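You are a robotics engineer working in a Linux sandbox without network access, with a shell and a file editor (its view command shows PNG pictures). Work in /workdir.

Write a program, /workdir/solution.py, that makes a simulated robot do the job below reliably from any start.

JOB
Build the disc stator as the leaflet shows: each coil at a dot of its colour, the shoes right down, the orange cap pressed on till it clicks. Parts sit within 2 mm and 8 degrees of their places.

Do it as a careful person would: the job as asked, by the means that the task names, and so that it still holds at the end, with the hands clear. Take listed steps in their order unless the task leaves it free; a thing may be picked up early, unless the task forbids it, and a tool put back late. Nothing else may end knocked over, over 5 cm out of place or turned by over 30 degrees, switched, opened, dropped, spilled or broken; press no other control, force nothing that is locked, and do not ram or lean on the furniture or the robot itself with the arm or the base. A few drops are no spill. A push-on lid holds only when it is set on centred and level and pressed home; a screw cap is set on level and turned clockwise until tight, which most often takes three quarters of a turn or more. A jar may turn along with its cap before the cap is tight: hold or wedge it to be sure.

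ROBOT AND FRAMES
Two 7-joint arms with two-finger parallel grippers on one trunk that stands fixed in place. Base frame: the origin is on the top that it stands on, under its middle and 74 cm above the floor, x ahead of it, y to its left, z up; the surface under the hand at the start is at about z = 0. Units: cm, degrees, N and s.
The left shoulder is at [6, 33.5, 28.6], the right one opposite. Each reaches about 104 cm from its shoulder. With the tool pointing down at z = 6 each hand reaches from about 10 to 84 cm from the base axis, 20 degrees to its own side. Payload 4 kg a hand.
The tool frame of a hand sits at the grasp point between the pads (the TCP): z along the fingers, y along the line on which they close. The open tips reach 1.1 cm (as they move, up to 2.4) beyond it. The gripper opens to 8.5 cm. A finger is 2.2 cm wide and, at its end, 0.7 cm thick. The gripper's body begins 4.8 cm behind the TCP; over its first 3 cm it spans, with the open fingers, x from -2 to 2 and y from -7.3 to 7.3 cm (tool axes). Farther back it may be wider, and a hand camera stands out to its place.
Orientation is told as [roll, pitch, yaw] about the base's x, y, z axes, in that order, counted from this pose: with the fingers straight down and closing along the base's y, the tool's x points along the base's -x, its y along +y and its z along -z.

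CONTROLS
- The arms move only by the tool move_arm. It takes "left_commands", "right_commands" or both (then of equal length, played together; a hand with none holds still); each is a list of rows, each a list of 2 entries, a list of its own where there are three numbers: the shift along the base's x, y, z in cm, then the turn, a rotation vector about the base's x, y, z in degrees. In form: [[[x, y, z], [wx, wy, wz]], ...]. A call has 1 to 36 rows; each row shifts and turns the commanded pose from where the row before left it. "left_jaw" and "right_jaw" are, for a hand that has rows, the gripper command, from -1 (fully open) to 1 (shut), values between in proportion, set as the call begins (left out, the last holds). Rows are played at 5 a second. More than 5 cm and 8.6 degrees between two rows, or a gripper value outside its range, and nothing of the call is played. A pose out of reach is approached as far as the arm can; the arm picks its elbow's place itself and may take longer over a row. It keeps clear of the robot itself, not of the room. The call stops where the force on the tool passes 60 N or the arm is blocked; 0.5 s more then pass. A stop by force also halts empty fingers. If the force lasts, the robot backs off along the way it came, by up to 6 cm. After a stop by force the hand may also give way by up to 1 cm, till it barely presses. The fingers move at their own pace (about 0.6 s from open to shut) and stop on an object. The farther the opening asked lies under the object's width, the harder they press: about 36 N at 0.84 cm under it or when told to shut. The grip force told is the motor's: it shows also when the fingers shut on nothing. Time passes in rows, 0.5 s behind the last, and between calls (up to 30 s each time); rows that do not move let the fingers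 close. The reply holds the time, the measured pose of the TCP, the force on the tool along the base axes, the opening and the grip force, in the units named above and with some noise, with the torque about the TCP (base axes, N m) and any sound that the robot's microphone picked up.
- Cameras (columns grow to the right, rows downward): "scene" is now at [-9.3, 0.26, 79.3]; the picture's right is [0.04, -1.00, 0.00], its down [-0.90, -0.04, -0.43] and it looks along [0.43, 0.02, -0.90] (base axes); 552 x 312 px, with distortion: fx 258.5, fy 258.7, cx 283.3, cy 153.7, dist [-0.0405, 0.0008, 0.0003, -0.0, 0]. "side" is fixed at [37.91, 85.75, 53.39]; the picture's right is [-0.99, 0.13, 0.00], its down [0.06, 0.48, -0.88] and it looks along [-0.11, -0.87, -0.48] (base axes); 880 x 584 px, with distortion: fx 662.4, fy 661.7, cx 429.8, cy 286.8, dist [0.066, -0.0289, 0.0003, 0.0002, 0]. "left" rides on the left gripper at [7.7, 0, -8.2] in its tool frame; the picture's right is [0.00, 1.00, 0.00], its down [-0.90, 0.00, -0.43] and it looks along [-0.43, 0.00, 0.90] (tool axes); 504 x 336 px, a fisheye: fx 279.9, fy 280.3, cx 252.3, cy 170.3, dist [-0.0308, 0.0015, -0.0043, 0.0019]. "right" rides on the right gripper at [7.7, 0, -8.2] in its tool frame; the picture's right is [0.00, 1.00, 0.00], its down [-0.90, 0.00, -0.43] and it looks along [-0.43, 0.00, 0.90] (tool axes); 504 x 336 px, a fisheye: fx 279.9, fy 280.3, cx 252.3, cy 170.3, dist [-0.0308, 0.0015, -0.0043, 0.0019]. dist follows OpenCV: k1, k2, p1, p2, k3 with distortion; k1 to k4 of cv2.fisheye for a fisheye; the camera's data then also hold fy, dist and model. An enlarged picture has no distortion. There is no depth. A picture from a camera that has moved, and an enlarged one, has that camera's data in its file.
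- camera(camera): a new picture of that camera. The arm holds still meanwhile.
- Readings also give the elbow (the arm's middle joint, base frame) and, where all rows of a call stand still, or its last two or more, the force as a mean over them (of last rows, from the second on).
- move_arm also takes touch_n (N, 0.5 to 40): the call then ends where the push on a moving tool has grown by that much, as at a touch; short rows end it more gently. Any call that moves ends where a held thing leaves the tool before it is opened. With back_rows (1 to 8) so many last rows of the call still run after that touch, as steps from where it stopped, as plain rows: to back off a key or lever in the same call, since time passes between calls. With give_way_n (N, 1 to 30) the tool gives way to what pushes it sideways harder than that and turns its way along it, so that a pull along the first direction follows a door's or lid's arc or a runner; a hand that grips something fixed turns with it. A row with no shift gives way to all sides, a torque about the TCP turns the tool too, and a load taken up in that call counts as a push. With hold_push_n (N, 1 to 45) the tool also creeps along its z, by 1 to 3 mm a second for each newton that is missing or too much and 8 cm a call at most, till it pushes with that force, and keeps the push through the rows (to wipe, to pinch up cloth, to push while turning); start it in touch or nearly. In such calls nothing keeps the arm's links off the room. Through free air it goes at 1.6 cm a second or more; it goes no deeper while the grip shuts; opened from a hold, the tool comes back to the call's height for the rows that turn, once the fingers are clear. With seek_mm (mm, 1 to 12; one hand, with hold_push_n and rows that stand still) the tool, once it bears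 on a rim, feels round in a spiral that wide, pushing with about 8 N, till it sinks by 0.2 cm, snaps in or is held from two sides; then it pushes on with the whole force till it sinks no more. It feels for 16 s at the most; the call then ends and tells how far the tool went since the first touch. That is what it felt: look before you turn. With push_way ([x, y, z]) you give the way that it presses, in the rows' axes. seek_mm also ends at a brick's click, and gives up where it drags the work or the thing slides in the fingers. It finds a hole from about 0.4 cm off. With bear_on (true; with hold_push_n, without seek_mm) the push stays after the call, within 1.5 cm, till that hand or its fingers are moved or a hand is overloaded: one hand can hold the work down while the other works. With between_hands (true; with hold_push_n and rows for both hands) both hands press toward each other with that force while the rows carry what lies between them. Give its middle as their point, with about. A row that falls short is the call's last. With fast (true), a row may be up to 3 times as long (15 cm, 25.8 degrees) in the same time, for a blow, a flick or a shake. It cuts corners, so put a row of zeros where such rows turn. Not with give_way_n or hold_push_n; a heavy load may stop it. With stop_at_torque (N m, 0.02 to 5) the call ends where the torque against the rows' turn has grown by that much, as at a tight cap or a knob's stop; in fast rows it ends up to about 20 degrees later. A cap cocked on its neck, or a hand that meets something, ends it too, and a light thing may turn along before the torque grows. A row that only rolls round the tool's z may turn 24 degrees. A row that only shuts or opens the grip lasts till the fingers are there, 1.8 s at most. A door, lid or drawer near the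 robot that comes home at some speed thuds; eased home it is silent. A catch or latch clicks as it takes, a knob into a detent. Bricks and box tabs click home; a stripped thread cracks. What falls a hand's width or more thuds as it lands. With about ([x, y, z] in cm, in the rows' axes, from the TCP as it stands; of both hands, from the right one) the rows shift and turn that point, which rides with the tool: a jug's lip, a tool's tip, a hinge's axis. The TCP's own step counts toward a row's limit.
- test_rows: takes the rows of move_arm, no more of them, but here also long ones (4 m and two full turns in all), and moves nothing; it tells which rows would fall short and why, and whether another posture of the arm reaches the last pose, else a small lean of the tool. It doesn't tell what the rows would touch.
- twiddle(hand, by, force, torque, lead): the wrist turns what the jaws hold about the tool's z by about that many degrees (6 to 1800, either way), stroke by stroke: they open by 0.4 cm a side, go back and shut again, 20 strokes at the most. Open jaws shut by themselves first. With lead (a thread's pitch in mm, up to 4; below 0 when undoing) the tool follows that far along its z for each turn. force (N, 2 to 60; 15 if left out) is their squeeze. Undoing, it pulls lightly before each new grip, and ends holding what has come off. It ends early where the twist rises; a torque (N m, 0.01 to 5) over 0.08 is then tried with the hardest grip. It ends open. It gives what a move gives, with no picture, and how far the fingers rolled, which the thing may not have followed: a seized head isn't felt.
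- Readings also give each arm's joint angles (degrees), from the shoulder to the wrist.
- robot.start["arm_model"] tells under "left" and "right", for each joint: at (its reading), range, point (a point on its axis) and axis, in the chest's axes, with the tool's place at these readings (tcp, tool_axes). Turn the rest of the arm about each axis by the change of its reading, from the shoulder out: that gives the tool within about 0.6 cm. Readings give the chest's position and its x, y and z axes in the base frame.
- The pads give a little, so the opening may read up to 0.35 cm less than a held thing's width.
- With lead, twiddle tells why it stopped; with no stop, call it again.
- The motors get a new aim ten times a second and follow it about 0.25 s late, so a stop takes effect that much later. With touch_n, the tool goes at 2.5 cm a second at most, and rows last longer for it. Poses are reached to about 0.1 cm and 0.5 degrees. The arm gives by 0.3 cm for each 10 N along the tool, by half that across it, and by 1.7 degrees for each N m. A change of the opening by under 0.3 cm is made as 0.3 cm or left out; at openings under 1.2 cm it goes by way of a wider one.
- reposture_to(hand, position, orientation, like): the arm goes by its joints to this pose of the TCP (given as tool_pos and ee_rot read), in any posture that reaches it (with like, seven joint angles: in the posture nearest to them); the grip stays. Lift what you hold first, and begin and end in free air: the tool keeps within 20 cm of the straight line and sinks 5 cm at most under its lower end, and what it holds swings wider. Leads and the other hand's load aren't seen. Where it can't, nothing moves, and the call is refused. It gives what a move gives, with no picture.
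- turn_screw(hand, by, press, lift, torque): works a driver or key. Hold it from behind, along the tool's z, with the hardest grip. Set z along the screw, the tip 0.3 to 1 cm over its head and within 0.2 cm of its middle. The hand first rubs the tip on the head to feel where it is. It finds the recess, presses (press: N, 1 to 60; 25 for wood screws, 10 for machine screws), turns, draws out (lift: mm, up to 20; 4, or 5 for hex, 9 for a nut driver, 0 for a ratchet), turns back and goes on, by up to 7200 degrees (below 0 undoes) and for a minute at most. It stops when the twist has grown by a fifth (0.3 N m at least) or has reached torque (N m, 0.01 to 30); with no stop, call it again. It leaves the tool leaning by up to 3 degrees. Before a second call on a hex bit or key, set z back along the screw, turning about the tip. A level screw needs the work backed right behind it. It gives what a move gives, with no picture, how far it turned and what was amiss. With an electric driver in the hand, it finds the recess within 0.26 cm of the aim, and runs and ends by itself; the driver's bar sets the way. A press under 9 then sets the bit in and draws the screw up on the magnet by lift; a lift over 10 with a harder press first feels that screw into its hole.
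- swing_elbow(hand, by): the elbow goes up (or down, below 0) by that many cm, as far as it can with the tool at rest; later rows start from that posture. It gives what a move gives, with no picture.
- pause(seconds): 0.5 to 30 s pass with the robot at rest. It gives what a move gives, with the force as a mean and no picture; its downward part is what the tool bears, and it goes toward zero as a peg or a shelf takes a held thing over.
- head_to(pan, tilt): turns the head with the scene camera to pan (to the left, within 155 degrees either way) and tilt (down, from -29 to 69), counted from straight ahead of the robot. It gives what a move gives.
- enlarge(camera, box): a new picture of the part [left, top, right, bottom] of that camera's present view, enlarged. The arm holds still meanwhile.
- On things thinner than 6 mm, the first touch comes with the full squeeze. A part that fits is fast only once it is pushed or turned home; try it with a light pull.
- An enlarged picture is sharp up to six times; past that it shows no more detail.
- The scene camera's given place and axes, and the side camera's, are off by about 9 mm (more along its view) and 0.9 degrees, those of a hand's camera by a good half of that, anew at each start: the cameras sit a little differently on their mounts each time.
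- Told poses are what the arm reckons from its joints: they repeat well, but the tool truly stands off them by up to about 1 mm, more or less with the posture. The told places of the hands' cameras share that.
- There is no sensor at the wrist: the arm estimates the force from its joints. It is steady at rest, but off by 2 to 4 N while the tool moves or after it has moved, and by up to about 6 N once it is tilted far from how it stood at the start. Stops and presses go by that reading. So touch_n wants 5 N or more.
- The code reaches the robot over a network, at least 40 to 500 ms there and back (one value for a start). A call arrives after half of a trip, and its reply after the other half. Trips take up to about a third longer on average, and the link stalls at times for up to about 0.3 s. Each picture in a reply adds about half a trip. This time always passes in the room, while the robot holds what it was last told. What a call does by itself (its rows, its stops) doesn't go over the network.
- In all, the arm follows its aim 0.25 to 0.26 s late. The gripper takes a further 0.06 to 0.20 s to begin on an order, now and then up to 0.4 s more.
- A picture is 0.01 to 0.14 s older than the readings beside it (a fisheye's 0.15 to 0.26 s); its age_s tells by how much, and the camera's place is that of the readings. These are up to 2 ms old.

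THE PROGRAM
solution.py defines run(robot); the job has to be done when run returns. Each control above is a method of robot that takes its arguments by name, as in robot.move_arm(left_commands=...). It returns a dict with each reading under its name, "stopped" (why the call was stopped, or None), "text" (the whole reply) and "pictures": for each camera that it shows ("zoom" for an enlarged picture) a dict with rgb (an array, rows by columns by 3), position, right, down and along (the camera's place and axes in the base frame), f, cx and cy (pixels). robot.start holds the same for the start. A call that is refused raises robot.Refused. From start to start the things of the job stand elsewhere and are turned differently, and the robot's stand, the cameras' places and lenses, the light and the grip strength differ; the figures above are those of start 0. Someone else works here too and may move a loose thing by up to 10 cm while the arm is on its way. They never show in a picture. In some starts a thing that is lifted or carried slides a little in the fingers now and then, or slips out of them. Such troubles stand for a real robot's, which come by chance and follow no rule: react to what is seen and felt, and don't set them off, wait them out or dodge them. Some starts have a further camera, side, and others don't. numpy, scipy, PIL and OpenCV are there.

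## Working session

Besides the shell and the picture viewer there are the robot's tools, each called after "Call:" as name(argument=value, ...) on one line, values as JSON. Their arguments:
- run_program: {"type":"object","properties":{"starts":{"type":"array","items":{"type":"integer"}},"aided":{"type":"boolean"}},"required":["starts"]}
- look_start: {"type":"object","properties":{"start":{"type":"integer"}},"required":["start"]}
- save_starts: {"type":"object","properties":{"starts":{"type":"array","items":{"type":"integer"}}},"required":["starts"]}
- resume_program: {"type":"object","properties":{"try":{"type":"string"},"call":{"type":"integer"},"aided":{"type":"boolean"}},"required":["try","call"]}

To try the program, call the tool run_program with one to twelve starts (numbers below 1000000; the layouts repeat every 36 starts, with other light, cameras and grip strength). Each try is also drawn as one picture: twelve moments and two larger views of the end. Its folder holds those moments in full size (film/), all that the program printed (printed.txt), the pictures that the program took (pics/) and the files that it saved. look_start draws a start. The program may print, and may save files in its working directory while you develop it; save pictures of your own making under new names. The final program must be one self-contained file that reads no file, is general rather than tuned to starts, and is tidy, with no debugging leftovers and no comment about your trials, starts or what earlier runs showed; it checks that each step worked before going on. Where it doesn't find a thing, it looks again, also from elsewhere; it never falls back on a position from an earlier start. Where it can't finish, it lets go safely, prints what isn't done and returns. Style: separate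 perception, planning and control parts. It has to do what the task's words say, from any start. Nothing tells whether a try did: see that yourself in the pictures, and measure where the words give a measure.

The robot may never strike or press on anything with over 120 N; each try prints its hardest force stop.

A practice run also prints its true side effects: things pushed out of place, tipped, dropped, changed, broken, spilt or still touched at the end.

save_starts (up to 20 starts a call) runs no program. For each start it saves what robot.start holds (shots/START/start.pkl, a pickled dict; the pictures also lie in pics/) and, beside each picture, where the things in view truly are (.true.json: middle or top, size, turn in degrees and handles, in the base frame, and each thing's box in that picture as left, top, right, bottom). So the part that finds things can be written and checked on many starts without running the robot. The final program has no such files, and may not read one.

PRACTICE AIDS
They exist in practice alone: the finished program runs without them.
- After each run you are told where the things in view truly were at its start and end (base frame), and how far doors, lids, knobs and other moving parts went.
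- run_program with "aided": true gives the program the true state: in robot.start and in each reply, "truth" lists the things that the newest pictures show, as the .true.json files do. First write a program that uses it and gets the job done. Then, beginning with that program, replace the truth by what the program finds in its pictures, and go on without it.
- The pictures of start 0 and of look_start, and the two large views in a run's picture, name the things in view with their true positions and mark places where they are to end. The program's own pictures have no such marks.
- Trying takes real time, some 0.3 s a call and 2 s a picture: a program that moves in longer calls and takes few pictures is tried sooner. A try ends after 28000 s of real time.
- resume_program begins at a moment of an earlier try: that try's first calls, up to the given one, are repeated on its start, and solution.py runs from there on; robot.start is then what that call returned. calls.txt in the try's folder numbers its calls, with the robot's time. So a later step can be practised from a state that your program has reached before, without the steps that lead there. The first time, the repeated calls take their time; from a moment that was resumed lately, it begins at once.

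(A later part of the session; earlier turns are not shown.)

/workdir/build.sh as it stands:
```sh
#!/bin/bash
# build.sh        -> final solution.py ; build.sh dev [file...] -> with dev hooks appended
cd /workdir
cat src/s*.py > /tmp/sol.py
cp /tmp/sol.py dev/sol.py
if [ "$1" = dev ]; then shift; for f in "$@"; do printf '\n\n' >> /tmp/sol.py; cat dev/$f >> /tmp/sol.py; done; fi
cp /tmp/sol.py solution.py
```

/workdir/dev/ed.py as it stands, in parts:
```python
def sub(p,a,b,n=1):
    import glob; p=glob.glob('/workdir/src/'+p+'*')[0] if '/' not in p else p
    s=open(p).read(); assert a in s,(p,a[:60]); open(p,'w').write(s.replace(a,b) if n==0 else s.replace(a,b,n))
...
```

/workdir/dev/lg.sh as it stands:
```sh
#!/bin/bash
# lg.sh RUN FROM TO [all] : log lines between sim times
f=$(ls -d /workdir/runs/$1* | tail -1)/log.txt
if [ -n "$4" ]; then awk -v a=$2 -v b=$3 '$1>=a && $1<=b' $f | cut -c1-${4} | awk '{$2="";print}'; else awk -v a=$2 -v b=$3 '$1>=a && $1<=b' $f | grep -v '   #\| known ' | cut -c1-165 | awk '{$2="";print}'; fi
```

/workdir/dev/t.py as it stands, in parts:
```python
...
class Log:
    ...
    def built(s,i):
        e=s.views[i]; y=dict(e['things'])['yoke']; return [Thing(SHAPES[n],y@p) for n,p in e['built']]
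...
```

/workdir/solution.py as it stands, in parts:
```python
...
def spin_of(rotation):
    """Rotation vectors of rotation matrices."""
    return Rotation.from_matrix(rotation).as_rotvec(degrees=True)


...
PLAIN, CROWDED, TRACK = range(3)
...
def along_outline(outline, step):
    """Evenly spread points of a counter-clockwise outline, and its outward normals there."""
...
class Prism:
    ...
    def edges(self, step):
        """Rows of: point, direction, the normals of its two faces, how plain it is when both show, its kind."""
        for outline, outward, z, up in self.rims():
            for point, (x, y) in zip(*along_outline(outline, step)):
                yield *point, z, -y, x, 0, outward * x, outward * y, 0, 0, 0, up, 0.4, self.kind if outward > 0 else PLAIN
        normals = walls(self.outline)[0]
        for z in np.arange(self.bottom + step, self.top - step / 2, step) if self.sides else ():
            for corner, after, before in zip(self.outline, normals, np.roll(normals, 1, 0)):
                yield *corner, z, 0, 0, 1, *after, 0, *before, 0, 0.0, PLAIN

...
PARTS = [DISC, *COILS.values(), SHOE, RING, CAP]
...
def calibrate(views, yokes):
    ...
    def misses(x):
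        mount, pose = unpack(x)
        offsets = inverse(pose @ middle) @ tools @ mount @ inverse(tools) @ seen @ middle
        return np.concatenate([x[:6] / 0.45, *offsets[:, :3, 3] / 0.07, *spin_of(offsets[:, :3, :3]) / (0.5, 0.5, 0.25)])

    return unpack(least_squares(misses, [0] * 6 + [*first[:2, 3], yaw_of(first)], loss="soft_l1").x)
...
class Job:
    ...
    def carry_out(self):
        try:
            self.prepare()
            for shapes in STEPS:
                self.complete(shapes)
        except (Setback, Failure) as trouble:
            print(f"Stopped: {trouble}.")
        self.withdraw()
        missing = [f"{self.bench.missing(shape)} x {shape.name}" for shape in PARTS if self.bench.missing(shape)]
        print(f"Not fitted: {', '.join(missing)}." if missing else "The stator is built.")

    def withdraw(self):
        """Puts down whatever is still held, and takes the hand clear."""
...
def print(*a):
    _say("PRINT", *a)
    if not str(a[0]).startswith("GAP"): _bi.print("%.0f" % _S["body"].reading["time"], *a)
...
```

View /tmp/m.png

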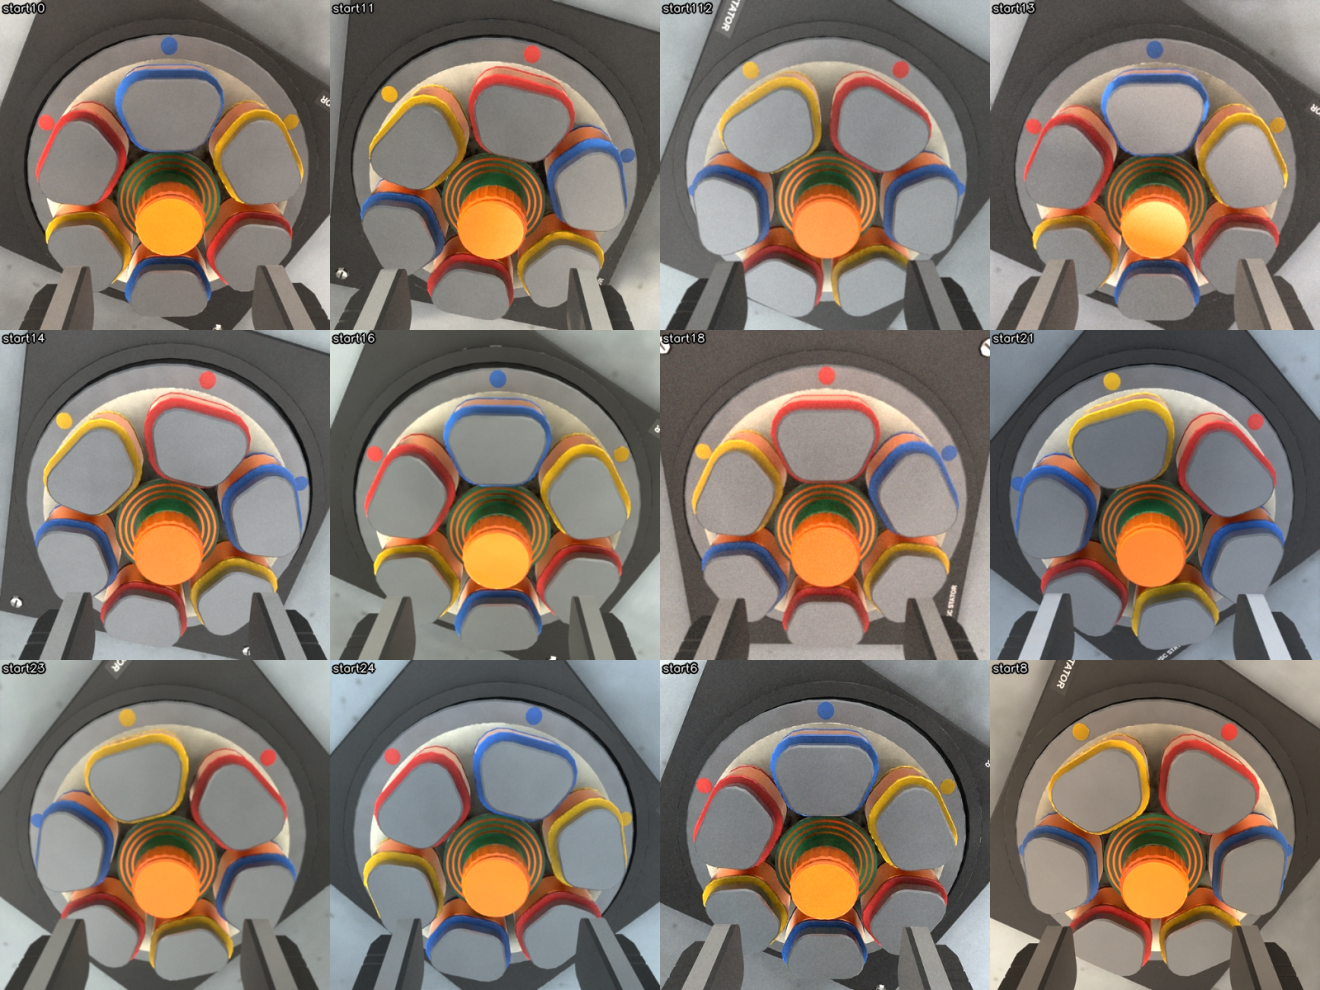

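```bash
cd /workdir; sed -i 's|ls -d /workdir/runs/$1\* . tail -1|ls -d /workdir/runs/$1|; s/grep -v .   #\\| known . /grep -v "   #\\| known \\|measure_yoke\\| refit " /' dev/lg.sh; cat dev/lg.sh; dev/lg.sh 021_start11 735 900 | cut -c1-220; echo; dev/lg.sh 021_start13 870 1010 | cut -c1-220
```

```text
#!/bin/bash
# lg.sh RUN FROM TO [all] : log lines between sim times
f=$(ls -d /workdir/runs/$1)/log.txt
if [ -n "$4" ]; then awk -v a=$2 -v b=$3 '$1>=a && $1<=b' $f | cut -c1-${4} | awk '{$2="";print}'; else awk -v a=$2 -v b=$3 '$1>=a && $1<=b' $f | grep -v "   #\| known \|measure_yoke\| refit " | cut -c1-165 | awk '{$2="";print}'; fi
737.3  PRINT GAP pole shoe 0.02 entry 1.1
740.1  PRINT GAP seated 0.84 [-0.04 -0.02 0.04] [-1.4 0.1 -0.1]
740.1  HANDLE pole shoe [19.43, 56.29, 0.0] yaw -76.6 tilt 0.0 s 0.36 after call 302
740.1  plan ('left', 'SHIFT', [44.2, 10.9, 0.0], 'lean 14', 'w 2.64 cost 19')
755.6  PRINT Trying again: the pole shoe is not where it was.
761.7  scan [27.0, 44.0, 1.0] [] tray [27.11, 44.46, 0.0] yaw 0.1 tilt 0.0 s 0.80
768.3  scan [10.0, 44.0, 1.0] ['pole shoe [6.82, 40.93, 0.0] yaw -143.9 tilt 0.0 s 0.71'] tray [27.11, 44.46, 0.0] yaw 0.1 tilt 0.0 s 0.80
768.3  HANDLE pole shoe [6.82, 40.93, 0.0] yaw -143.9 tilt 0.0 s 0.71 after call 310
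768.3  plan ('left', 'SHIFT', [17.2, 1.9, 0.0], 'lean 42', 'w 3.41 cost 152')
784.2  inspected 440 pole shoe [6.79, 41.03, 0.0] yaw -144.5 tilt 0.0 s 0.63 [(0.63, 0), (0.63, 45), (0.47, 48), (0.37, 50)]
784.2  plan ('left', 'SHIFT', [17.2, 1.9, 0.0], 'lean 42', 'w 3.40 cost 152')
807.9  confirmed pole shoe [6.64, 40.85, 0.0] yaw -144.4 tilt 0.0 s 0.63
830.8  HANDLE pole shoe [17.18, 1.91, 0.0] yaw 60.0 tilt 0.0 s 1.00 after call 327
830.8  plan ('right', 'seat', [25.5, 14.8, 2.8], 'lean 0', 'w 2.64 cost 8')
844.5  inspected 456 pole shoe [17.29, 1.56, 0.0] yaw 58.7 tilt 0.0 s 0.86 [(0.86, 0), (0.41, 45), (0.39, 47), (0.36, 52)]
844.5  plan ('right', 'seat', [25.5, 14.8, 2.8], 'lean 0', 'w 2.64 cost 8')
848.8  PRINT Trying again: the pole shoe does not lie as it seemed to.
848.8  HANDLE pole shoe [17.29, 1.56, 0.0] yaw 58.7 tilt 0.0 s 0.86 after call 332
848.8  plan ('right', 'seat', [25.5, 14.8, 2.8], 'lean 0', 'w 2.64 cost 8')
863.2  PRINT Trying again: the pole shoe is not where it was.
869.3  scan [17.0, 2.0, 1.0] ['pole shoe [26.41, -2.41, 0.0] yaw 46.4 tilt 0.0 s 0.74'] tray [27.11, 44.46, 0.0] yaw 0.1 tilt 0.0 s 0.80
869.3  HANDLE pole shoe [26.41, -2.41, 0.0] yaw 46.4 tilt 0.0 s 0.74 after call 337
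869.3  plan ('right', 'seat', [25.5, 14.8, 2.8], 'lean 0', 'w 2.64 cost 7')
880.8  inspected 491 pole shoe [26.33, -2.38, 0.0] yaw 48.8 tilt 0.0 s 0.76 [(0.76, 0), (0.39, 46), (0.37, 50), (0.36, 51)]
880.8  plan ('right', 'seat', [25.5, 14.8, 2.8], 'lean 0', 'w 2.64 cost 7')
884.7  confirmed pole shoe [26.26, -2.31, 0.0] yaw 48.5 tilt 0.0 s 0.73

883.1  PRINT GAP after seek -0.02
886.3  PRINT GAP seated 0.67 [-0.05 0.02 0.03] [-1.4 0.4 0.1]
886.3  HANDLE pole shoe [3.33, 55.42, 0.37] yaw 147.2 tilt 51.0 s 0.45 after call 332
886.3  plan ('left', 'SHIFT', [32.3, 7.0, 0.1], 'lean 14', 'w 3.80 cost 223')
903.2  inspected 515 pole shoe [5.25, 54.83, 1.37] yaw 43.2 tilt 42.6 s 0.45 [(0.45, 42), (0.44, 10), (0.43, 0), (0.31, 147)]
903.2  plan ('left', 'SHIFT', [29.2, 6.9, 0.0], 'lean 28', 'w 2.64 cost 32')
912.4  PRINT Trying again: the pole shoe does not lie as it seemed to.
912.4  HANDLE pole shoe [5.25, 54.83, 1.37] yaw 43.2 tilt 42.6 s 0.45 after call 338
912.4  plan ('left', 'SHIFT', [29.2, 6.9, 0.0], 'lean 28', 'w 2.64 cost 32')
925.3  inspected 542 pole shoe [5.28, 54.84, 0.64] yaw 44.5 tilt 43.4 s 0.46 [(0.46, 43), (0.42, 13), (0.42, 37), (0.39, 0)]
925.3  plan ('left', 'SHIFT', [23.2, 6.9, 0.0], 'lean 28', 'w 2.64 cost 33')
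932.8  PRINT Trying again: the pole shoe does not lie as it seemed to.
932.8  HANDLE pole shoe [5.28, 54.84, 0.64] yaw 44.5 tilt 43.4 s 0.46 after call 343
932.8  plan ('left', 'SHIFT', [23.2, 6.9, 0.0], 'lean 28', 'w 2.64 cost 33')
943.5  inspected 568 pole shoe [5.35, 54.81, 0.6] yaw 43.5 tilt 39.5 s 0.46 [(0.46, 39), (0.46, 37), (0.44, 12), (0.4, 17)]
943.5  plan ('left', 'SHIFT', [32.2, 6.9, 0.0], 'lean 28', 'w 2.64 cost 31')
951.5  PRINT Trying again: the pole shoe does not lie as it seemed to.
951.5  HANDLE pole shoe [5.35, 54.81, 0.6] yaw 43.5 tilt 39.5 s 0.46 after call 347
961.3  scan [27.0, 49.0, 1.0] [] tray [27.17, 49.43, 0.0] yaw 0.3 tilt 0.0 s 0.75
967.7  scan [27.0, 66.0, 1.0] [] tray [27.17, 49.43, 0.0] yaw 0.3 tilt 0.0 s 0.75
974.3  scan [44.0, 49.0, 1.0] [] tray [27.17, 49.43, 0.0] yaw 0.3 tilt 0.0 s 0.75
981.2  scan [10.0, 49.0, 1.0] ['pole shoe [7.74, 56.39, 0.0] yaw -26.4 tilt 0.0 s 0.86'] tray [27.17, 49.43, 0.0] yaw 0.3 tilt 0.0 s 0.75
981.2  HANDLE pole shoe [7.74, 56.39, 0.0] yaw -26.4 tilt 0.0 s 0.86 after call 355
981.2  plan ('left', 'SHIFT', [23.2, 6.9, 0.0], 'lean 21', 'w 2.64 cost 22')
991.6  inspected 635 pole shoe [7.8, 56.35, 0.0] yaw -28.1 tilt 0.0 s 0.91 [(0.91, 0), (0.41, 44), (0.4, 51), (0.37, 50)]
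991.6  plan ('left', 'SHIFT', [23.2, 6.9, 0.0], 'lean 21', 'w 2.64 cost 22')
996.6  confirmed pole shoe [7.71, 56.25, 0.0] yaw -28.2 tilt 0.0 s 0.62
```

```bash
cd /workdir; cat src/s4*
```

```text
# =============================================================================
# Planning: reach and clearance
# =============================================================================

JOINT_MARGIN = 4.0
FINGER_PLAY = 1.4       # how much wider than a part the fingers open to take it
TIGHT_PLAY = 0.55       # the same where there is little room
STEEPEST = 56           # the farthest that the tool leans
STAND_OFF = 4.0         # how far short of a grasp the hand takes its last look
# Behind the leaflet and far to its sides lie other people's benches: middles and half sizes, from its foot.
BEYOND = (((72, 0), (50, 150)), ((-50, 135), (72, 50)), ((-50, -135), (72, 50)))
BEYOND_HEIGHT = 28.0    # what may stand there is not looked at, so the hand keeps above this


class Linkage:
    """The kinematics of one arm, for many poses at a time."""

    def __init__(self, model, chest):
        self.limits = np.array(model["range"], float)
        self.axes = unit(np.array(model["axis"], float))
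        self.points = np.vstack([model["point"], model["tcp"]]) + chest
        points, rotations = self.frames(-np.array([model["at"]]))
        self.points = points[0]
        self.axes = np.round([rotations[0, k] @ self.axes[k] for k in range(7)])
        self.flange = np.round(rotations[0, 6] @ np.transpose(model["tool_axes"]))
        self.signs = self.axes.sum(1)
        self.upper, self.fore, self.hand = np.diff(self.points[1::2, 2])
        self.shoulder = np.array([*self.points[0, :2], self.points[1, 2]])

    def frames(self, joints):
        """The places of the joints and the tool, and the rotations of the links."""
        points, rotations = [np.tile(self.points[0], (len(joints), 1))], [np.eye(3)]
        for k in range(7):
            rotations.append(rotations[-1] @ turn(self.axes[k], joints[:, k]))
            points.append(points[-1] + rotations[-1] @ (self.points[k + 1] - self.points[k]))
        return np.stack(points, 1), np.stack(rotations[1:], 1)

    def wrists(self, poses):
        return poses[..., :3, 3] - self.hand * poses[..., :3, 2]

    def solve(self, poses):
        """The joint angles with the elbow up, and how far they keep from their limits."""
        wrists, joints = self.wrists(poses), np.zeros((len(poses), 7))
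        aim = wrists - self.shoulder
        for _ in range(4):
            span = ((aim ** 2).sum(1) - self.upper ** 2 - self.fore ** 2) / (2 * self.upper * self.fore)
            elbow = np.arccos(np.clip(span, -1, 1))
            lift = np.arctan2(np.hypot(aim[:, 0], aim[:, 1]), aim[:, 2])
            lift -= np.arctan2(self.fore * np.sin(elbow), self.upper + self.fore * np.cos(elbow))
            joints[:, [0, 1, 3]] = np.degrees([np.arctan2(aim[:, 1], aim[:, 0]), lift, elbow]).T
            joints[:, [0, 1, 3]] *= self.signs[[0, 1, 3]]
            points, rotations = self.frames(joints)
            miss = wrists - points[:, 5]
            aim = aim + np.clip(miss, -3, 3)
        rest = np.swapaxes(rotations[:, 3], 1, 2) @ poses[:, :3, :3] @ self.flange.T
        joints[:, 4:] = self.signs[4:] * np.degrees([
            np.arctan2(rest[:, 1, 2], rest[:, 0, 2]), np.arccos(np.clip(rest[:, 2, 2], -1, 1)),
            np.arctan2(rest[:, 2, 1], -rest[:, 2, 0])]).T
        margin = np.minimum(joints - self.limits[:, 0], self.limits[:, 1] - joints)
        margin[:, 3] = np.minimum(margin[:, 3], joints[:, 3] - 15)
        margin[:, 5] = np.minimum(margin[:, 5], joints[:, 5] - 10)
        return joints, np.where(np.linalg.norm(miss, axis=1) < 0.3, margin.min(1), -90)

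    def swing(self, start, goal, rolls):
        """Poses from start to goal that go round the arm's base; rolls are the last joint's angles."""
        ends, share = np.array([start, goal]), np.linspace(0, 1, 30)
        out = (self.wrists(ends) - self.shoulder)[:, :2]
        bearings = np.degrees(np.arctan2(out[:, 1], out[:, 0]))
        own = turn(Z, -bearings) @ ends[:, :3, :3] @ turn(Z, -self.signs[6] * np.asarray(rolls))
        bearing, radius, roll, height = (np.interp(share, (0, 1), v) for v in (
            bearings, np.linalg.norm(out, axis=1), rolls, ends[:, 2, 3]))
        rotations = turn(Z, bearing) @ spin(share[:, None] * spin_of(own[1] @ own[0].T)) @ own[0]
        rotations = rotations @ turn(Z, self.signs[6] * roll)
        positions = self.shoulder + turn(Z, bearing)[:, :, 0] * radius[:, None] + self.hand * rotations[:, :, 2]
        positions[:, 2] = height
        return make_pose(positions, rotations)


@dataclass
class Block:
    """An obstacle: a box about its pose, with its upright edges rounded."""
    pose: np.ndarray
    half: tuple
    rounding: float = 0.0
    berth: float = 0.0

    def __post_init__(self):
        self.size = np.linalg.norm(self.half) + self.berth

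    def gaps(self, points):
        out = np.abs((points - self.pose[:3, 3]) @ self.pose[:3, :3]) - self.half
        level = out[..., :2] + self.rounding
        level = np.linalg.norm(np.maximum(level, 0), axis=-1) + np.minimum(level.max(-1), 0) - self.rounding
        outside = np.hypot(np.maximum(level, 0), np.maximum(out[..., 2], 0))
        return outside + np.minimum(np.maximum(level, out[..., 2]), 0) - self.berth


def column(foot, head, radius, berth=1.5):
    foot, head = np.array(foot, float), np.array(head, float)
    rotation = Rotation.align_vectors([head - foot], [Z])[0].as_matrix()
    return Block(make_pose((foot + head) / 2, rotation), (radius, radius, np.linalg.norm(head - foot) / 2),
                 radius, berth)


def blocks_of(thing):
    if thing.shape is LEAFLET:
        foot = thing.pose @ inverse(LEAFLET_LEAN)
        return [Block(thing.pose @ flat_pose(0, 0, -6), (*LEAFLET.half, 6), berth=1.5),
                *(Block(foot @ flat_pose(*middle), (*half, BEYOND_HEIGHT), berth=1.5) for middle, half in BEYOND)]
    blocks = []
    for prism in thing.shape.prisms:
        centre = prism.outline.mean(0)
        frame = flat_pose(0, 0, 0, np.degrees(np.arctan2(*centre[::-1])) if np.linalg.norm(centre) > 2 else 0)
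        outline = placed(prism.outline, inverse(frame))
        half = np.ptp(outline, axis=0) / 2
        rounding = 0 if len(outline) == 4 else half.min() * (1 if np.isclose(*half) else 0.6)
        middle = flat_pose(*(outline.min(0) + half), (prism.top + prism.bottom) / 2)
        blocks.append(Block(thing.pose @ frame @ middle, (*(half + thing.doubt), (prism.top - prism.bottom) / 2),
                            rounding + thing.doubt))
    return blocks


HEAD_MOUNT = [column((0, 0, 0), (0, 0, 5.5), 5.3), column((0, 0, 0), (-9, 0, 75), 2.3),
              Block(flat_pose(2.0, 0, 9.5), (5.3, 2.5, 2.3), berth=1.5)]


def load_balls(load):
    """Balls that cover a held thing, whose pose is given in the tool's frame."""
    corners = carry(load.pose, load.shape.corners)
    return np.column_stack([corners, np.zeros(len(corners))])[::max(1, len(corners) // 30) | 1]


class Space:
    """Where one arm may go among the given things."""

    def __init__(self, linkages, hand, things, shunned=()):
        self.linkage, self.shunned = linkages[hand], shunned
        self.trunk = HEAD_MOUNT + [column(arm.shoulder * (1, 1, 0), arm.shoulder + 6 * Z, 5.0)
                                   for arm in linkages.values()]
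        self.trunk += [column(arm.shoulder, arm.shoulder + 45 * Z, 7.0) for name, arm in linkages.items()
                       if name != hand]
        self.blocks = self.trunk + [block for thing in things for block in blocks_of(thing)]

    def gaps(self, poses, balls, blocks=None):
        """How clear the balls keep in each pose, up to 4 cm: of the given blocks, or of the table and all."""
        centres = carry(poses, balls[:, :3])
        gaps = centres[..., 2] - balls[:, 3] + (4 if blocks else 0)
        for block in blocks or self.blocks:
            near = np.linalg.norm(centres - block.pose[:3, 3], axis=-1) - balls[:, 3] < block.size + 4
            if near.any():
                gaps[near] = np.minimum(gaps[near], block.gaps(centres[near]) - balls[np.nonzero(near)[1], 3])
        return np.minimum(gaps.min(-1), 4)

    def costs(self, poses, balls, least=0.03, back=0.0):
        """How awkward each pose is, with the way back from it along the tool; infinite if it can't be."""
        costs = np.zeros(len(poses))
        for failed in self.shunned:
            near = np.linalg.norm(poses[:, :3, 3] - failed[:3, 3], axis=1) < 7
            costs += near * (10 + 40 * (np.linalg.norm(spin_of(poses[:, :3, :3] @ failed[:3, :3].T), axis=1) < 25))
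        for pose in [poses] + [poses @ flat_pose(0, 0, -back * share) for share in (0.4, 1) if back]:
            margins = self.linkage.solve(pose)[1]
            costs[margins < JOINT_MARGIN] = np.inf
            open_ = np.isfinite(costs)
            gaps = self.gaps(pose[open_], balls)
            costs[open_] += np.where(gaps < least, np.inf, 0.5 * np.maximum(0, 20 - margins[open_]))
            costs[open_] += 2 * np.maximum(0, 3 - self.gaps(pose[open_], balls, self.trunk))
        return costs

    def raised(self, way, balls, least, floor):
        """A way, lifted just as far as it takes to keep clear and above a floor; None if lifting does not help."""
        lifts = np.array([0, 0.7, 1.5, 2.5, 4, 6, 9, 13, 18, 24, 31])
        tried = shifted(way[:, None], lifts[:, None] * Z)
        free = self.gaps(tried.reshape(-1, 4, 4), balls).reshape(len(way), -1) > least
        if not free.any(1).all():
            return None
        needs = np.maximum(lifts[free.argmax(1)], floor - way[:, 2, 3])
        apart = np.linalg.norm(way[:, None, :2, 3] - way[:, :2, 3], axis=2)
        return shifted(way, np.outer((needs - np.maximum(apart - 2.5, 0)).max(1), Z))

    def route(self, start, roll, goal, balls, below=()):
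        """A short and low way for the tool, as poses, that passes little over the things below; None if none is free."""
        direct = self.linkage.swing(start, goal, (roll, self.linkage.solve(goal[None])[0][0, 6]))
        tight = min(0.3, self.gaps(np.array([start, goal]), balls).min() - 0.1)
        arch = np.minimum(1, 1.6 * np.sin(np.linspace(0, np.pi, len(direct))))
        aside = turn(Z, np.arange(0, 360, 45)) @ X

        def through(bulge, least, floor):
            way = self.raised(shifted(direct, np.outer(arch, bulge)), balls, least, floor)
            if way is None:
                return None
            poses = np.concatenate([straight(start, way[0], 4), way, straight(way[-1], goal, 4)])
            joints, margins = self.linkage.solve(poses[4:])
            smooth = margins[3:].min() > 0 and np.abs(np.diff(joints, axis=0)).max() < 60
            return poses if smooth and self.gaps(poses, balls).min() > tight - 0.1 else None

        def cost(poses):
            over = sum(np.linalg.norm(poses[:, :2, 3] - thing.middle[:2], axis=1) < thing.shape.radius + 2
                       for thing in below)
            return np.linalg.norm(np.diff(poses[:, :3, 3], axis=0), axis=1) @ (1 + 0.15 * poses[:, 2, 3] + 4 * over)[1:]

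        groups = [[0 * Z], [*5 * aside, *12 * aside], 22 * aside]
        if below:
            groups[:2] = [groups[0] + groups[1]]
        for least, floor, bulges in itertools.product((1.2, tight), (0, 20, 36), groups):
            ways = [way for way in (through(bulge, least, floor) for bulge in bulges) if way is not None]
            if ways:
                return min(ways, key=cost)
        return None

    def viewpoint(self, point, away, like, balls):
        """A pose from which the hand's camera sees a point from about above, turned nearly as like is."""
        leans = [np.eye(3)] + [turn(turn(Z, way) @ Y, lean) for lean in (12, 24, 36, 48) for way in range(0, 360, 30)]
        rotations = (np.array(leans)[:, None] @ turn(Z, np.arange(0, 360, 20)) @ TOOL_DOWN).reshape(-1, 3, 3)
        rotations = np.concatenate([like[None, :3, :3], rotations])
        sight = turn(Y, -12) @ Z
        poses = make_pose(point - rotations @ (CAMERA + away * sight), rotations)
        line = [(*(CAMERA + length * sight), -0.7) for length in np.arange(3, away - 6, 2.0)]
        costs = self.costs(poses, np.vstack([balls, line]), least=1.0)
        costs += np.degrees(np.arccos(np.clip(-(rotations @ sight)[:, 2], -1, 1)))
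        costs += 0.15 * np.linalg.norm(spin_of(rotations @ like[:3, :3].T), axis=1)
        return poses[costs.argmin()] if np.isfinite(costs.min()) else None


def straight(start, goal, count):
    """Poses along the straight way from start to goal, without the start."""
    share = np.arange(1, count + 1)[:, None] / count
    rotations = spin(share * spin_of(goal[:3, :3] @ start[:3, :3].T)) @ start[:3, :3]
    return make_pose(start[:3, 3] + share * (goal[:3, 3] - start[:3, 3]), rotations)


# =============================================================================
# Planning: grasps
# =============================================================================

@dataclass
class Plan:
    """Take a thing with a hand in a pose, and bring it to a goal: its seat, or a better place to lie."""
    hand: str
    grasp: np.ndarray
    width: float
    play: float
    goal: np.ndarray
    cost: float
    seats: bool


def taking_costs(space, grasps, width):
    """What each grasp costs, and how much wider than the thing the fingers can open for it."""
    roomy = space.costs(grasps, hand_balls(width + FINGER_PLAY), least=-0.02, back=STAND_OFF)
    costs, narrow = roomy.copy(), np.isinf(roomy)
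    costs[narrow] = 25 + space.costs(grasps[narrow], hand_balls(width + TIGHT_PLAY), least=-0.08, back=STAND_OFF)
    return costs, np.where(narrow, TIGHT_PLAY, FINGER_PLAY)


def fitting_grasps(thing):
    """Grasps from above that leave room for the fingers in the stator: poses, width and leans.

    Only the disc is taken with a lean, as it may be too big to be set down on the way.
    """
    shape = thing.shape
    width = 2 * shape.grip.outline[:, 0].max()
    ways = [(yaw, 0) for yaw in ((90, 270) if shape.period == 360 else range(0, 360, 15))]
    ways += itertools.product(range(30, 360, 60), (-21, -14, -7, 7, 14, 21) if shape is DISC else ())
    yaws, leans = np.transpose(ways)
    rotations = turn(Z, yaws) @ turn(Y, leans) @ TOOL_DOWN
    tips = np.outer(shape.pinch + 0.8 * HALF_FINGER * np.abs(rotations[:, 2, 0]), Z)
    return thing.pose @ make_pose(tips - finger_reach(width) * rotations[:, :, 2], rotations), width, np.abs(leans)


def contacts(outline, way):
    """The two points of an outline, as nearly opposite as can be, that jaws closing along a way press on."""
    points = along_outline(outline, 0.05)[0]
    across, aside = points @ way, points @ (way[1], -way[0])
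    one, other = np.flatnonzero(across > across.max() - 0.01), np.flatnonzero(across < across.min() + 0.01)
    awry = np.abs(aside[one, None] - aside[other]) + 0.1 * np.abs(aside[one, None] + aside[other])
    first, second = np.unravel_index(awry.argmin(), awry.shape)
    return points[[one[first], other[second]]]


def leaning_grasps(thing):
    """All grasps across a thing, however it lies, as groups of: poses, width, costs."""
    shape, tilt, axes = thing.shape, tilt_of(thing.pose), thing.pose[:3, :3]
    prism = shape.grip if tilt < 40 else shape.widest
    floor = carry(thing.pose, shape.corners)[:, 2].min()
    ways = turn(Z, (0, 90 - FLANK, 90, 90 + FLANK) if shape.period == 360 else range(0, 180, 15))[:, :, 0] @ axes.T
    if 8 < tilt < 172:
        ways = np.vstack([ways[np.abs(ways[:, 2]) < 0.25], unit(np.cross(axes[:, 2], Z))])
    lows = floor + np.array((shape.pinch, 0.5) if tilt < 8 else (0.1, 0.6, 1.2))
    for way in ways:
        ends = contacts(prism.outline, (way @ axes)[:2])
        ends = carry(thing.pose, np.insert(ends, 2, (prism.top + prism.bottom) / 2, axis=1))
        middle, width = np.maximum(ends.mean(0), (-np.inf, -np.inf, floor + 0.5)), (ends[0] - ends[1]) @ way
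        awry = (ends[0] - ends[1] - width * way) / 2
        poses, costs = [], []
        for side, lean, room in itertools.product((1, -1), range(-STEEPEST, STEEPEST + 1, 7), middle[2] - lows):
            closing = side * unit(way * (1, 1, 0))
            rotation = turn(closing, lean) @ np.transpose([np.cross(closing, -Z), closing, -Z])
            sine, cosine = np.sin(np.radians(abs(lean))), np.cos(np.radians(lean))
            spread = np.abs(awry @ rotation)
            inward = min(HALF_FINGER, max(0.55 * (room - 0.15) / max(sine, 0.01), 0.35 + spread[0]))
            depth = min(1.1, (room - inward * sine) / cosine)
            if depth > spread[2]:
                tip = middle + rotation @ ((HALF_FINGER - inward) * np.sign(rotation[2, 0]), 0, depth)
                poses.append(make_pose(tip - finger_reach(width) * rotation[:, 2], rotation))
                costs.append(0.4 * abs(lean) + 20 * max(0, 0.6 - min(depth - spread[2], inward - spread[0])))
        unsteady = 9 * abs((way @ axes)[1]) * (shape.period == 360) + 25 * np.linalg.norm(awry) + 60 * abs(way[2])
        if poses and width + FINGER_PLAY < 8.5:
            yield np.array(poses), width, np.array(costs) + unsteady


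def rough_grasps(thing):
    """The same for grasps across its whole breadth, which may turn it, but find room more often."""
    corners = carry(thing.pose, thing.shape.corners)
    low, high = corners[:, 2].min(), corners[:, 2].max()
    sides, leans, shares = np.transpose(list(itertools.product((90, 270), range(-42, 43, 14), (0.15, 0.35, 0.6))))
    for yaw in range(0, 180, 20):
        way = turn(Z, yaw) @ X
        across = (corners - thing.middle) @ way
        width, middle = np.ptp(across), thing.middle + way * (across.max() + across.min()) / 2
        rotations = turn(Z, yaw + sides) @ turn(Y, leans) @ TOOL_DOWN
        depths = np.minimum(middle[2] - low - shares * (high - low) - 0.8 * np.abs(rotations[:, 2, 0]), 1.0)
        if width + FINGER_PLAY < 8.5:
            poses = make_pose(middle + (depths - finger_reach(width))[:, None] * rotations[:, :, 2], rotations)
            yield poses, width, 80 + 5 * width + 0.4 * np.abs(leans) - 30 * depths


def plan_fitting(space, hand, thing, seats):
    """The best way to take an upright thing straight to one of its seats, or None."""
    if not thing.upright:
        return None
    grasps, width, leans = fitting_grasps(thing)
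    taking, plays = taking_costs(space, grasps, width)
    taking += leans
    rolls = space.linkage.solve(grasps)[0][:, 6]
    plans = []
    for seat in seats if np.isfinite(taking).any() else ():
        setting = seat @ inverse(thing.pose) @ grasps
        joints, margins = space.linkage.solve(setting)
        costs = taking + space.costs(shifted(setting, 6 * Z), hand_balls(width)) + 1.5 * np.maximum(0, 20 - margins)
        costs += 0.02 * np.abs(joints[:, 6] - rolls)
        costs += 0.5 * (distance(seat, thing.pose) - min(distance(other, thing.pose) for other in seats))
        costs[margins < JOINT_MARGIN] = np.inf
        best = costs.argmin()
        if costs[best] < np.inf:
            plans.append(Plan(hand, grasps[best], width, plays[best], seat, costs[best], True))
    return min(plans, key=lambda plan: plan.cost, default=None)


def righted(thing, grasp):
    """The most upright rotation in which a grasp can set a thing down; the tool's lean and its tilt then."""
    back = -grasp[:3, 2] @ thing.pose[:3, :3]
    rotation = turn(X, 180) if thing.shape.reversible and back[2] < 0 else np.eye(3)
    back = rotation @ back
    lean = np.degrees(np.arccos(np.clip(back[2], -1, 1)))
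    if lean > STEEPEST + 1:
        return spin(unit(np.cross(back, Z)) * (lean - STEEPEST)) @ rotation, STEEPEST, lean - STEEPEST
    return rotation, lean, 0.0


def plan_laying(space, thing, grasp, width, spots, spot_costs):
    """The best pose on one of the spots in which a grasp can set a thing down, upright if possible, and its cost."""
    rotations = turn(Z, np.arange(0, 360, 20)) @ righted(thing, grasp)[0]
    goals = np.concatenate([thing.shape.lying(rotations, *spot[:2]) for spot in spots])
    setting = goals @ inverse(thing.pose) @ grasp
    costs = np.repeat(spot_costs, len(rotations))
    costs += space.costs(setting, hand_balls(width + FINGER_PLAY), least=0.1, back=STAND_OFF)
    costs += 0.02 * np.abs(space.linkage.solve(setting)[0] - space.linkage.solve(grasp[None])[0])[:, 6]
    return goals[costs.argmin()], costs.min()


def plan_shifting(space, hand, thing, spots, spot_costs):
    """The best way to take a thing, however it lies, and set it down on one of the spots."""
    options = []
    for grasps, width, costs in itertools.chain(leaning_grasps(thing), rough_grasps(thing)):
        if sum(option[0] < costs.min() for option in options) > 20:
            continue
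        taking, plays = taking_costs(space, grasps, width)
        for k in np.flatnonzero(taking < np.inf):
            _, lean, tilt = righted(thing, grasps[k])
            cost = costs[k] + taking[k] + 0.3 * lean + (40 + 2 * tilt) * (tilt > 0)
            options.append((cost, grasps[k], width, plays[k]))
    best = None
    for cost, grasp, width, play in sorted(options, key=lambda option: option[0])[:150]:
        if best and best.cost <= cost + spot_costs.min() + 1:
            break
        goal, laying = plan_laying(space, thing, grasp, width, spots, spot_costs)
        if cost + laying < (best.cost if best else np.inf):
            best = Plan(hand, grasp, width, play, goal, cost + laying, False)
    return best
```

```bash
cd /workdir; awk 'length>120{print FILENAME":"FNR": "length}' src/*; sed -n 222,278p src/s1*
```

```text
src/s1_shapes.py:91: 122
src/s3_finding.py:162: 121
src/s4_planning.py:181: 121
CAP = Shape("lock cap", "orange", [
    Prism(circle(1.455), 0, 1.2, (circle(0.97),), head=False, sides=True),
    Prism(circle(1.31), 1.2, 1.5, foot=False, bevel=0.04)],
    step=0.2, period=0, topples=[(0, 90), (0, 180)], pinch=0.6, grip=Prism(circle(1.44), 0, 1.5))
PARTS = [DISC, *COILS.values(), SHOE, RING, CAP]
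NEEDED = {DISC: 1, **dict.fromkeys(COILS.values(), 2), SHOE: 6, RING: 1, CAP: 1}

# The leaflet is a board that leans back from its lower edge, with its face toward -x.
LEAFLET = Shape("leaflet", "plain", [Prism(oblong(15.8, 21.0), -0.3, 0, foot=False)], step=1.5)
LEAFLET_LEAN = make_pose(rotation=turn(Y, -57.0)) @ flat_pose(15.8, 0)


@dataclass(eq=False)
class Thing:
    shape: Shape
    pose: np.ndarray
    score: float = 1.0      # how well the pictures bore it out
    doubt: float = 0.0      # how far off its place may be
    evidence: float = 0.0   # the score, weighed by how much of it showed
    setbacks: int = 0       # how often the hand has come for it

    @property
    def middle(self):
        return carry(self.pose, self.shape.middle[None])[0]

    @property
    def upright(self):
        return tilt_of(self.pose) < 8

    @property
    def convincing(self):
        return self.score > (0.8 if self.shape is DISC else 0.55)

    def erect(self):
        """The same thing, turned upright about its middle."""
        return Thing(self.shape, flat_pose(*(self.middle - self.shape.middle), yaw_of(self.pose)))

    def levelled(self, floors):
        """Its pose, set level if it stands upright, and onto the nearest floor if that is near."""
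        pose = self.pose
        if self.shape.reversible and tilt_of(pose) > 90:
            pose = pose @ make_pose(rotation=turn(X, 180))
        pose = self.shape.lying(pose[:3, :3] if tilt_of(pose) > 8 else turn(Z, yaw_of(pose)), *self.middle[:2])
        low = self.middle[2] - Thing(self.shape, pose).middle[2]
        floor = min(floors, key=lambda z: abs(z - low), default=low)
        return shifted(pose, Z * (floor if abs(floor - low) < 0.6 else low))

    def hides(self, points, eye):
        local = inverse(self.pose)
        points, eye = carry(local, points), carry(local, eye[None])
        return self.shape.blocks(points, unit(eye - points))


# =============================================================================
# The hand
# =============================================================================
```

```bash
cd /workdir; cp -r src bak/src_i; cat dev/ed.py; python - <<'E'
import sys; sys.path.insert(0,'dev')
from ed import *
import re
p='src/s8_job.py'; s=open(p).read()
s=re.sub(r'^ *print\("GAP.*\n','',s,flags=re.M); open(p,'w').write(s)
sub('s1','''            for point, (x, y) in zip(*along_outline(outline, step)):
                yield *point, z, -y, x, 0, outward * x, outward * y, 0, 0, 0, up, 0.4, self.kind if outward > 0 else PLAIN
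''','''            kind = self.kind if outward > 0 else PLAIN
            for point, (x, y) in zip(*along_outline(outline, step)):
                yield *point, z, -y, x, 0, outward * x, outward * y, 0, 0, 0, up, 0.4, kind
''')
sub('s3','''        return np.concatenate([x[:6] / 0.45, *offsets[:, :3, 3] / 0.07, *spin_of(offsets[:, :3, :3]) / (0.5, 0.5, 0.25)])
''','''        shifts, turns = offsets[:, :3, 3], spin_of(offsets[:, :3, :3])
        return np.concatenate([x[:6] / 0.45, *shifts / 0.07, *turns / (0.5, 0.5, 0.25)])
''')
sub('s4','''"""A short and low way for the tool, as poses, that passes little over the things below; None if none is free."""''','''"""A short, low and free way for the tool, as poses, that passes little over the things below, or None."""''')
E
awk 'length>120{print FILENAME":"FNR": "length}' src/*; ./build.sh; grep -n "print\|open(\|truth\|GAP" solution.py; python - <<'E'
import ast,re,collections
s=open('/workdir/solution.py').read(); t=ast.parse(s)
names=collections.Counter(re.findall(r'[A-Za-z_][A-Za-z_0-9]*',s))
for n in ast.walk(t):
    if isinstance(n,(ast.FunctionDef,ast.ClassDef)) and names[n.name]<2: print('unused',n.name)
    if isinstance(n,ast.Name) and isinstance(n.ctx,ast.Store) and names[n.id]<2: print('unused name',n.id,n.lineno)
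    if isinstance(n,ast.Attribute) and isinstance(n.ctx,ast.Store) and names[n.attr]<2: print('unused attr',n.attr,n.lineno)
    if isinstance(n,(ast.Import,ast.ImportFrom)):
        for a in n.names:
            if names[a.asname or a.name]<2: print('unused import',a.name)
for f in ast.walk(t):
    if isinstance(f,ast.FunctionDef):
        loads={n.id for n in ast.walk(f) if isinstance(n,ast.Name) and isinstance(n.ctx,ast.Load)}
        for n in ast.walk(f):
            if isinstance(n,ast.Name) and isinstance(n.ctx,ast.Store) and n.id not in loads and n.id!='_': print('local',f.name,n.id,n.lineno)
        for a in f.args.args:
            if a.arg not in loads and a.arg!='self': print('arg',f.name,a.arg)
E
wc solution.py; grep -n '#' solution.py | grep -v '====' | wc -l
```

```text
def sub(p,a,b,n=1):
    import glob; p=glob.glob('/workdir/src/'+p+'*')[0] if '/' not in p else p
    s=open(p).read(); assert a in s,(p,a[:60]); open(p,'w').write(s.replace(a,b) if n==0 else s.replace(a,b,n))
def between(p,a,b,new):
    import glob; p=glob.glob('/workdir/src/'+p+'*')[0] if '/' not in p else p
    s=open(p).read(); i=s.index(a); j=s.index(b,i+1) if b else len(s); open(p,'w').write(s[:i]+new+s[j:])
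1995:        footprint = np.insert(grid(thing.shape.radius, 0.8) + 0.3 * Z, 3, 0, axis=1)
1996:        gaps = space.gaps(make_pose(spots), footprint, space.blocks)
2058:            print(f"Stopped: {trouble}.")
2061:        print(f"Not fitted: {', '.join(missing)}." if missing else "The stator is built.")
2095:                print(f"Trying again: {setback}.")
  2243  13342 112628 solution.py
70
```

```bash
cd /workdir; python - <<'E'
import sys; sys.path.insert(0,'dev')
from ed import *
sub('s8','''        except (Setback, Failure) as trouble:
            print(f"Stopped: {trouble}.")
        self.withdraw()
        missing = [f"{self.bench.missing(shape)} x {shape.name}" for shape in PARTS if self.bench.missing(shape)]
        print(f"Not fitted: {', '.join(missing)}." if missing else "The stator is built.")
''','''        except (Setback, Failure) as trouble:
            print(f"Stopped: {trouble}.")
        finally:
            self.withdraw()
            missing = [f"{self.bench.missing(shape)} x {shape.name}" for shape in PARTS if self.bench.missing(shape)]
            print(f"Not fitted: {', '.join(missing)}." if missing else "The stator is built.")
''')
E
./build.sh; python -c "import ast;ast.parse(open('solution.py').read())"; md5sum solution.py
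```

```text
20d29788f23450da47531bb470c40284  solution.py
```

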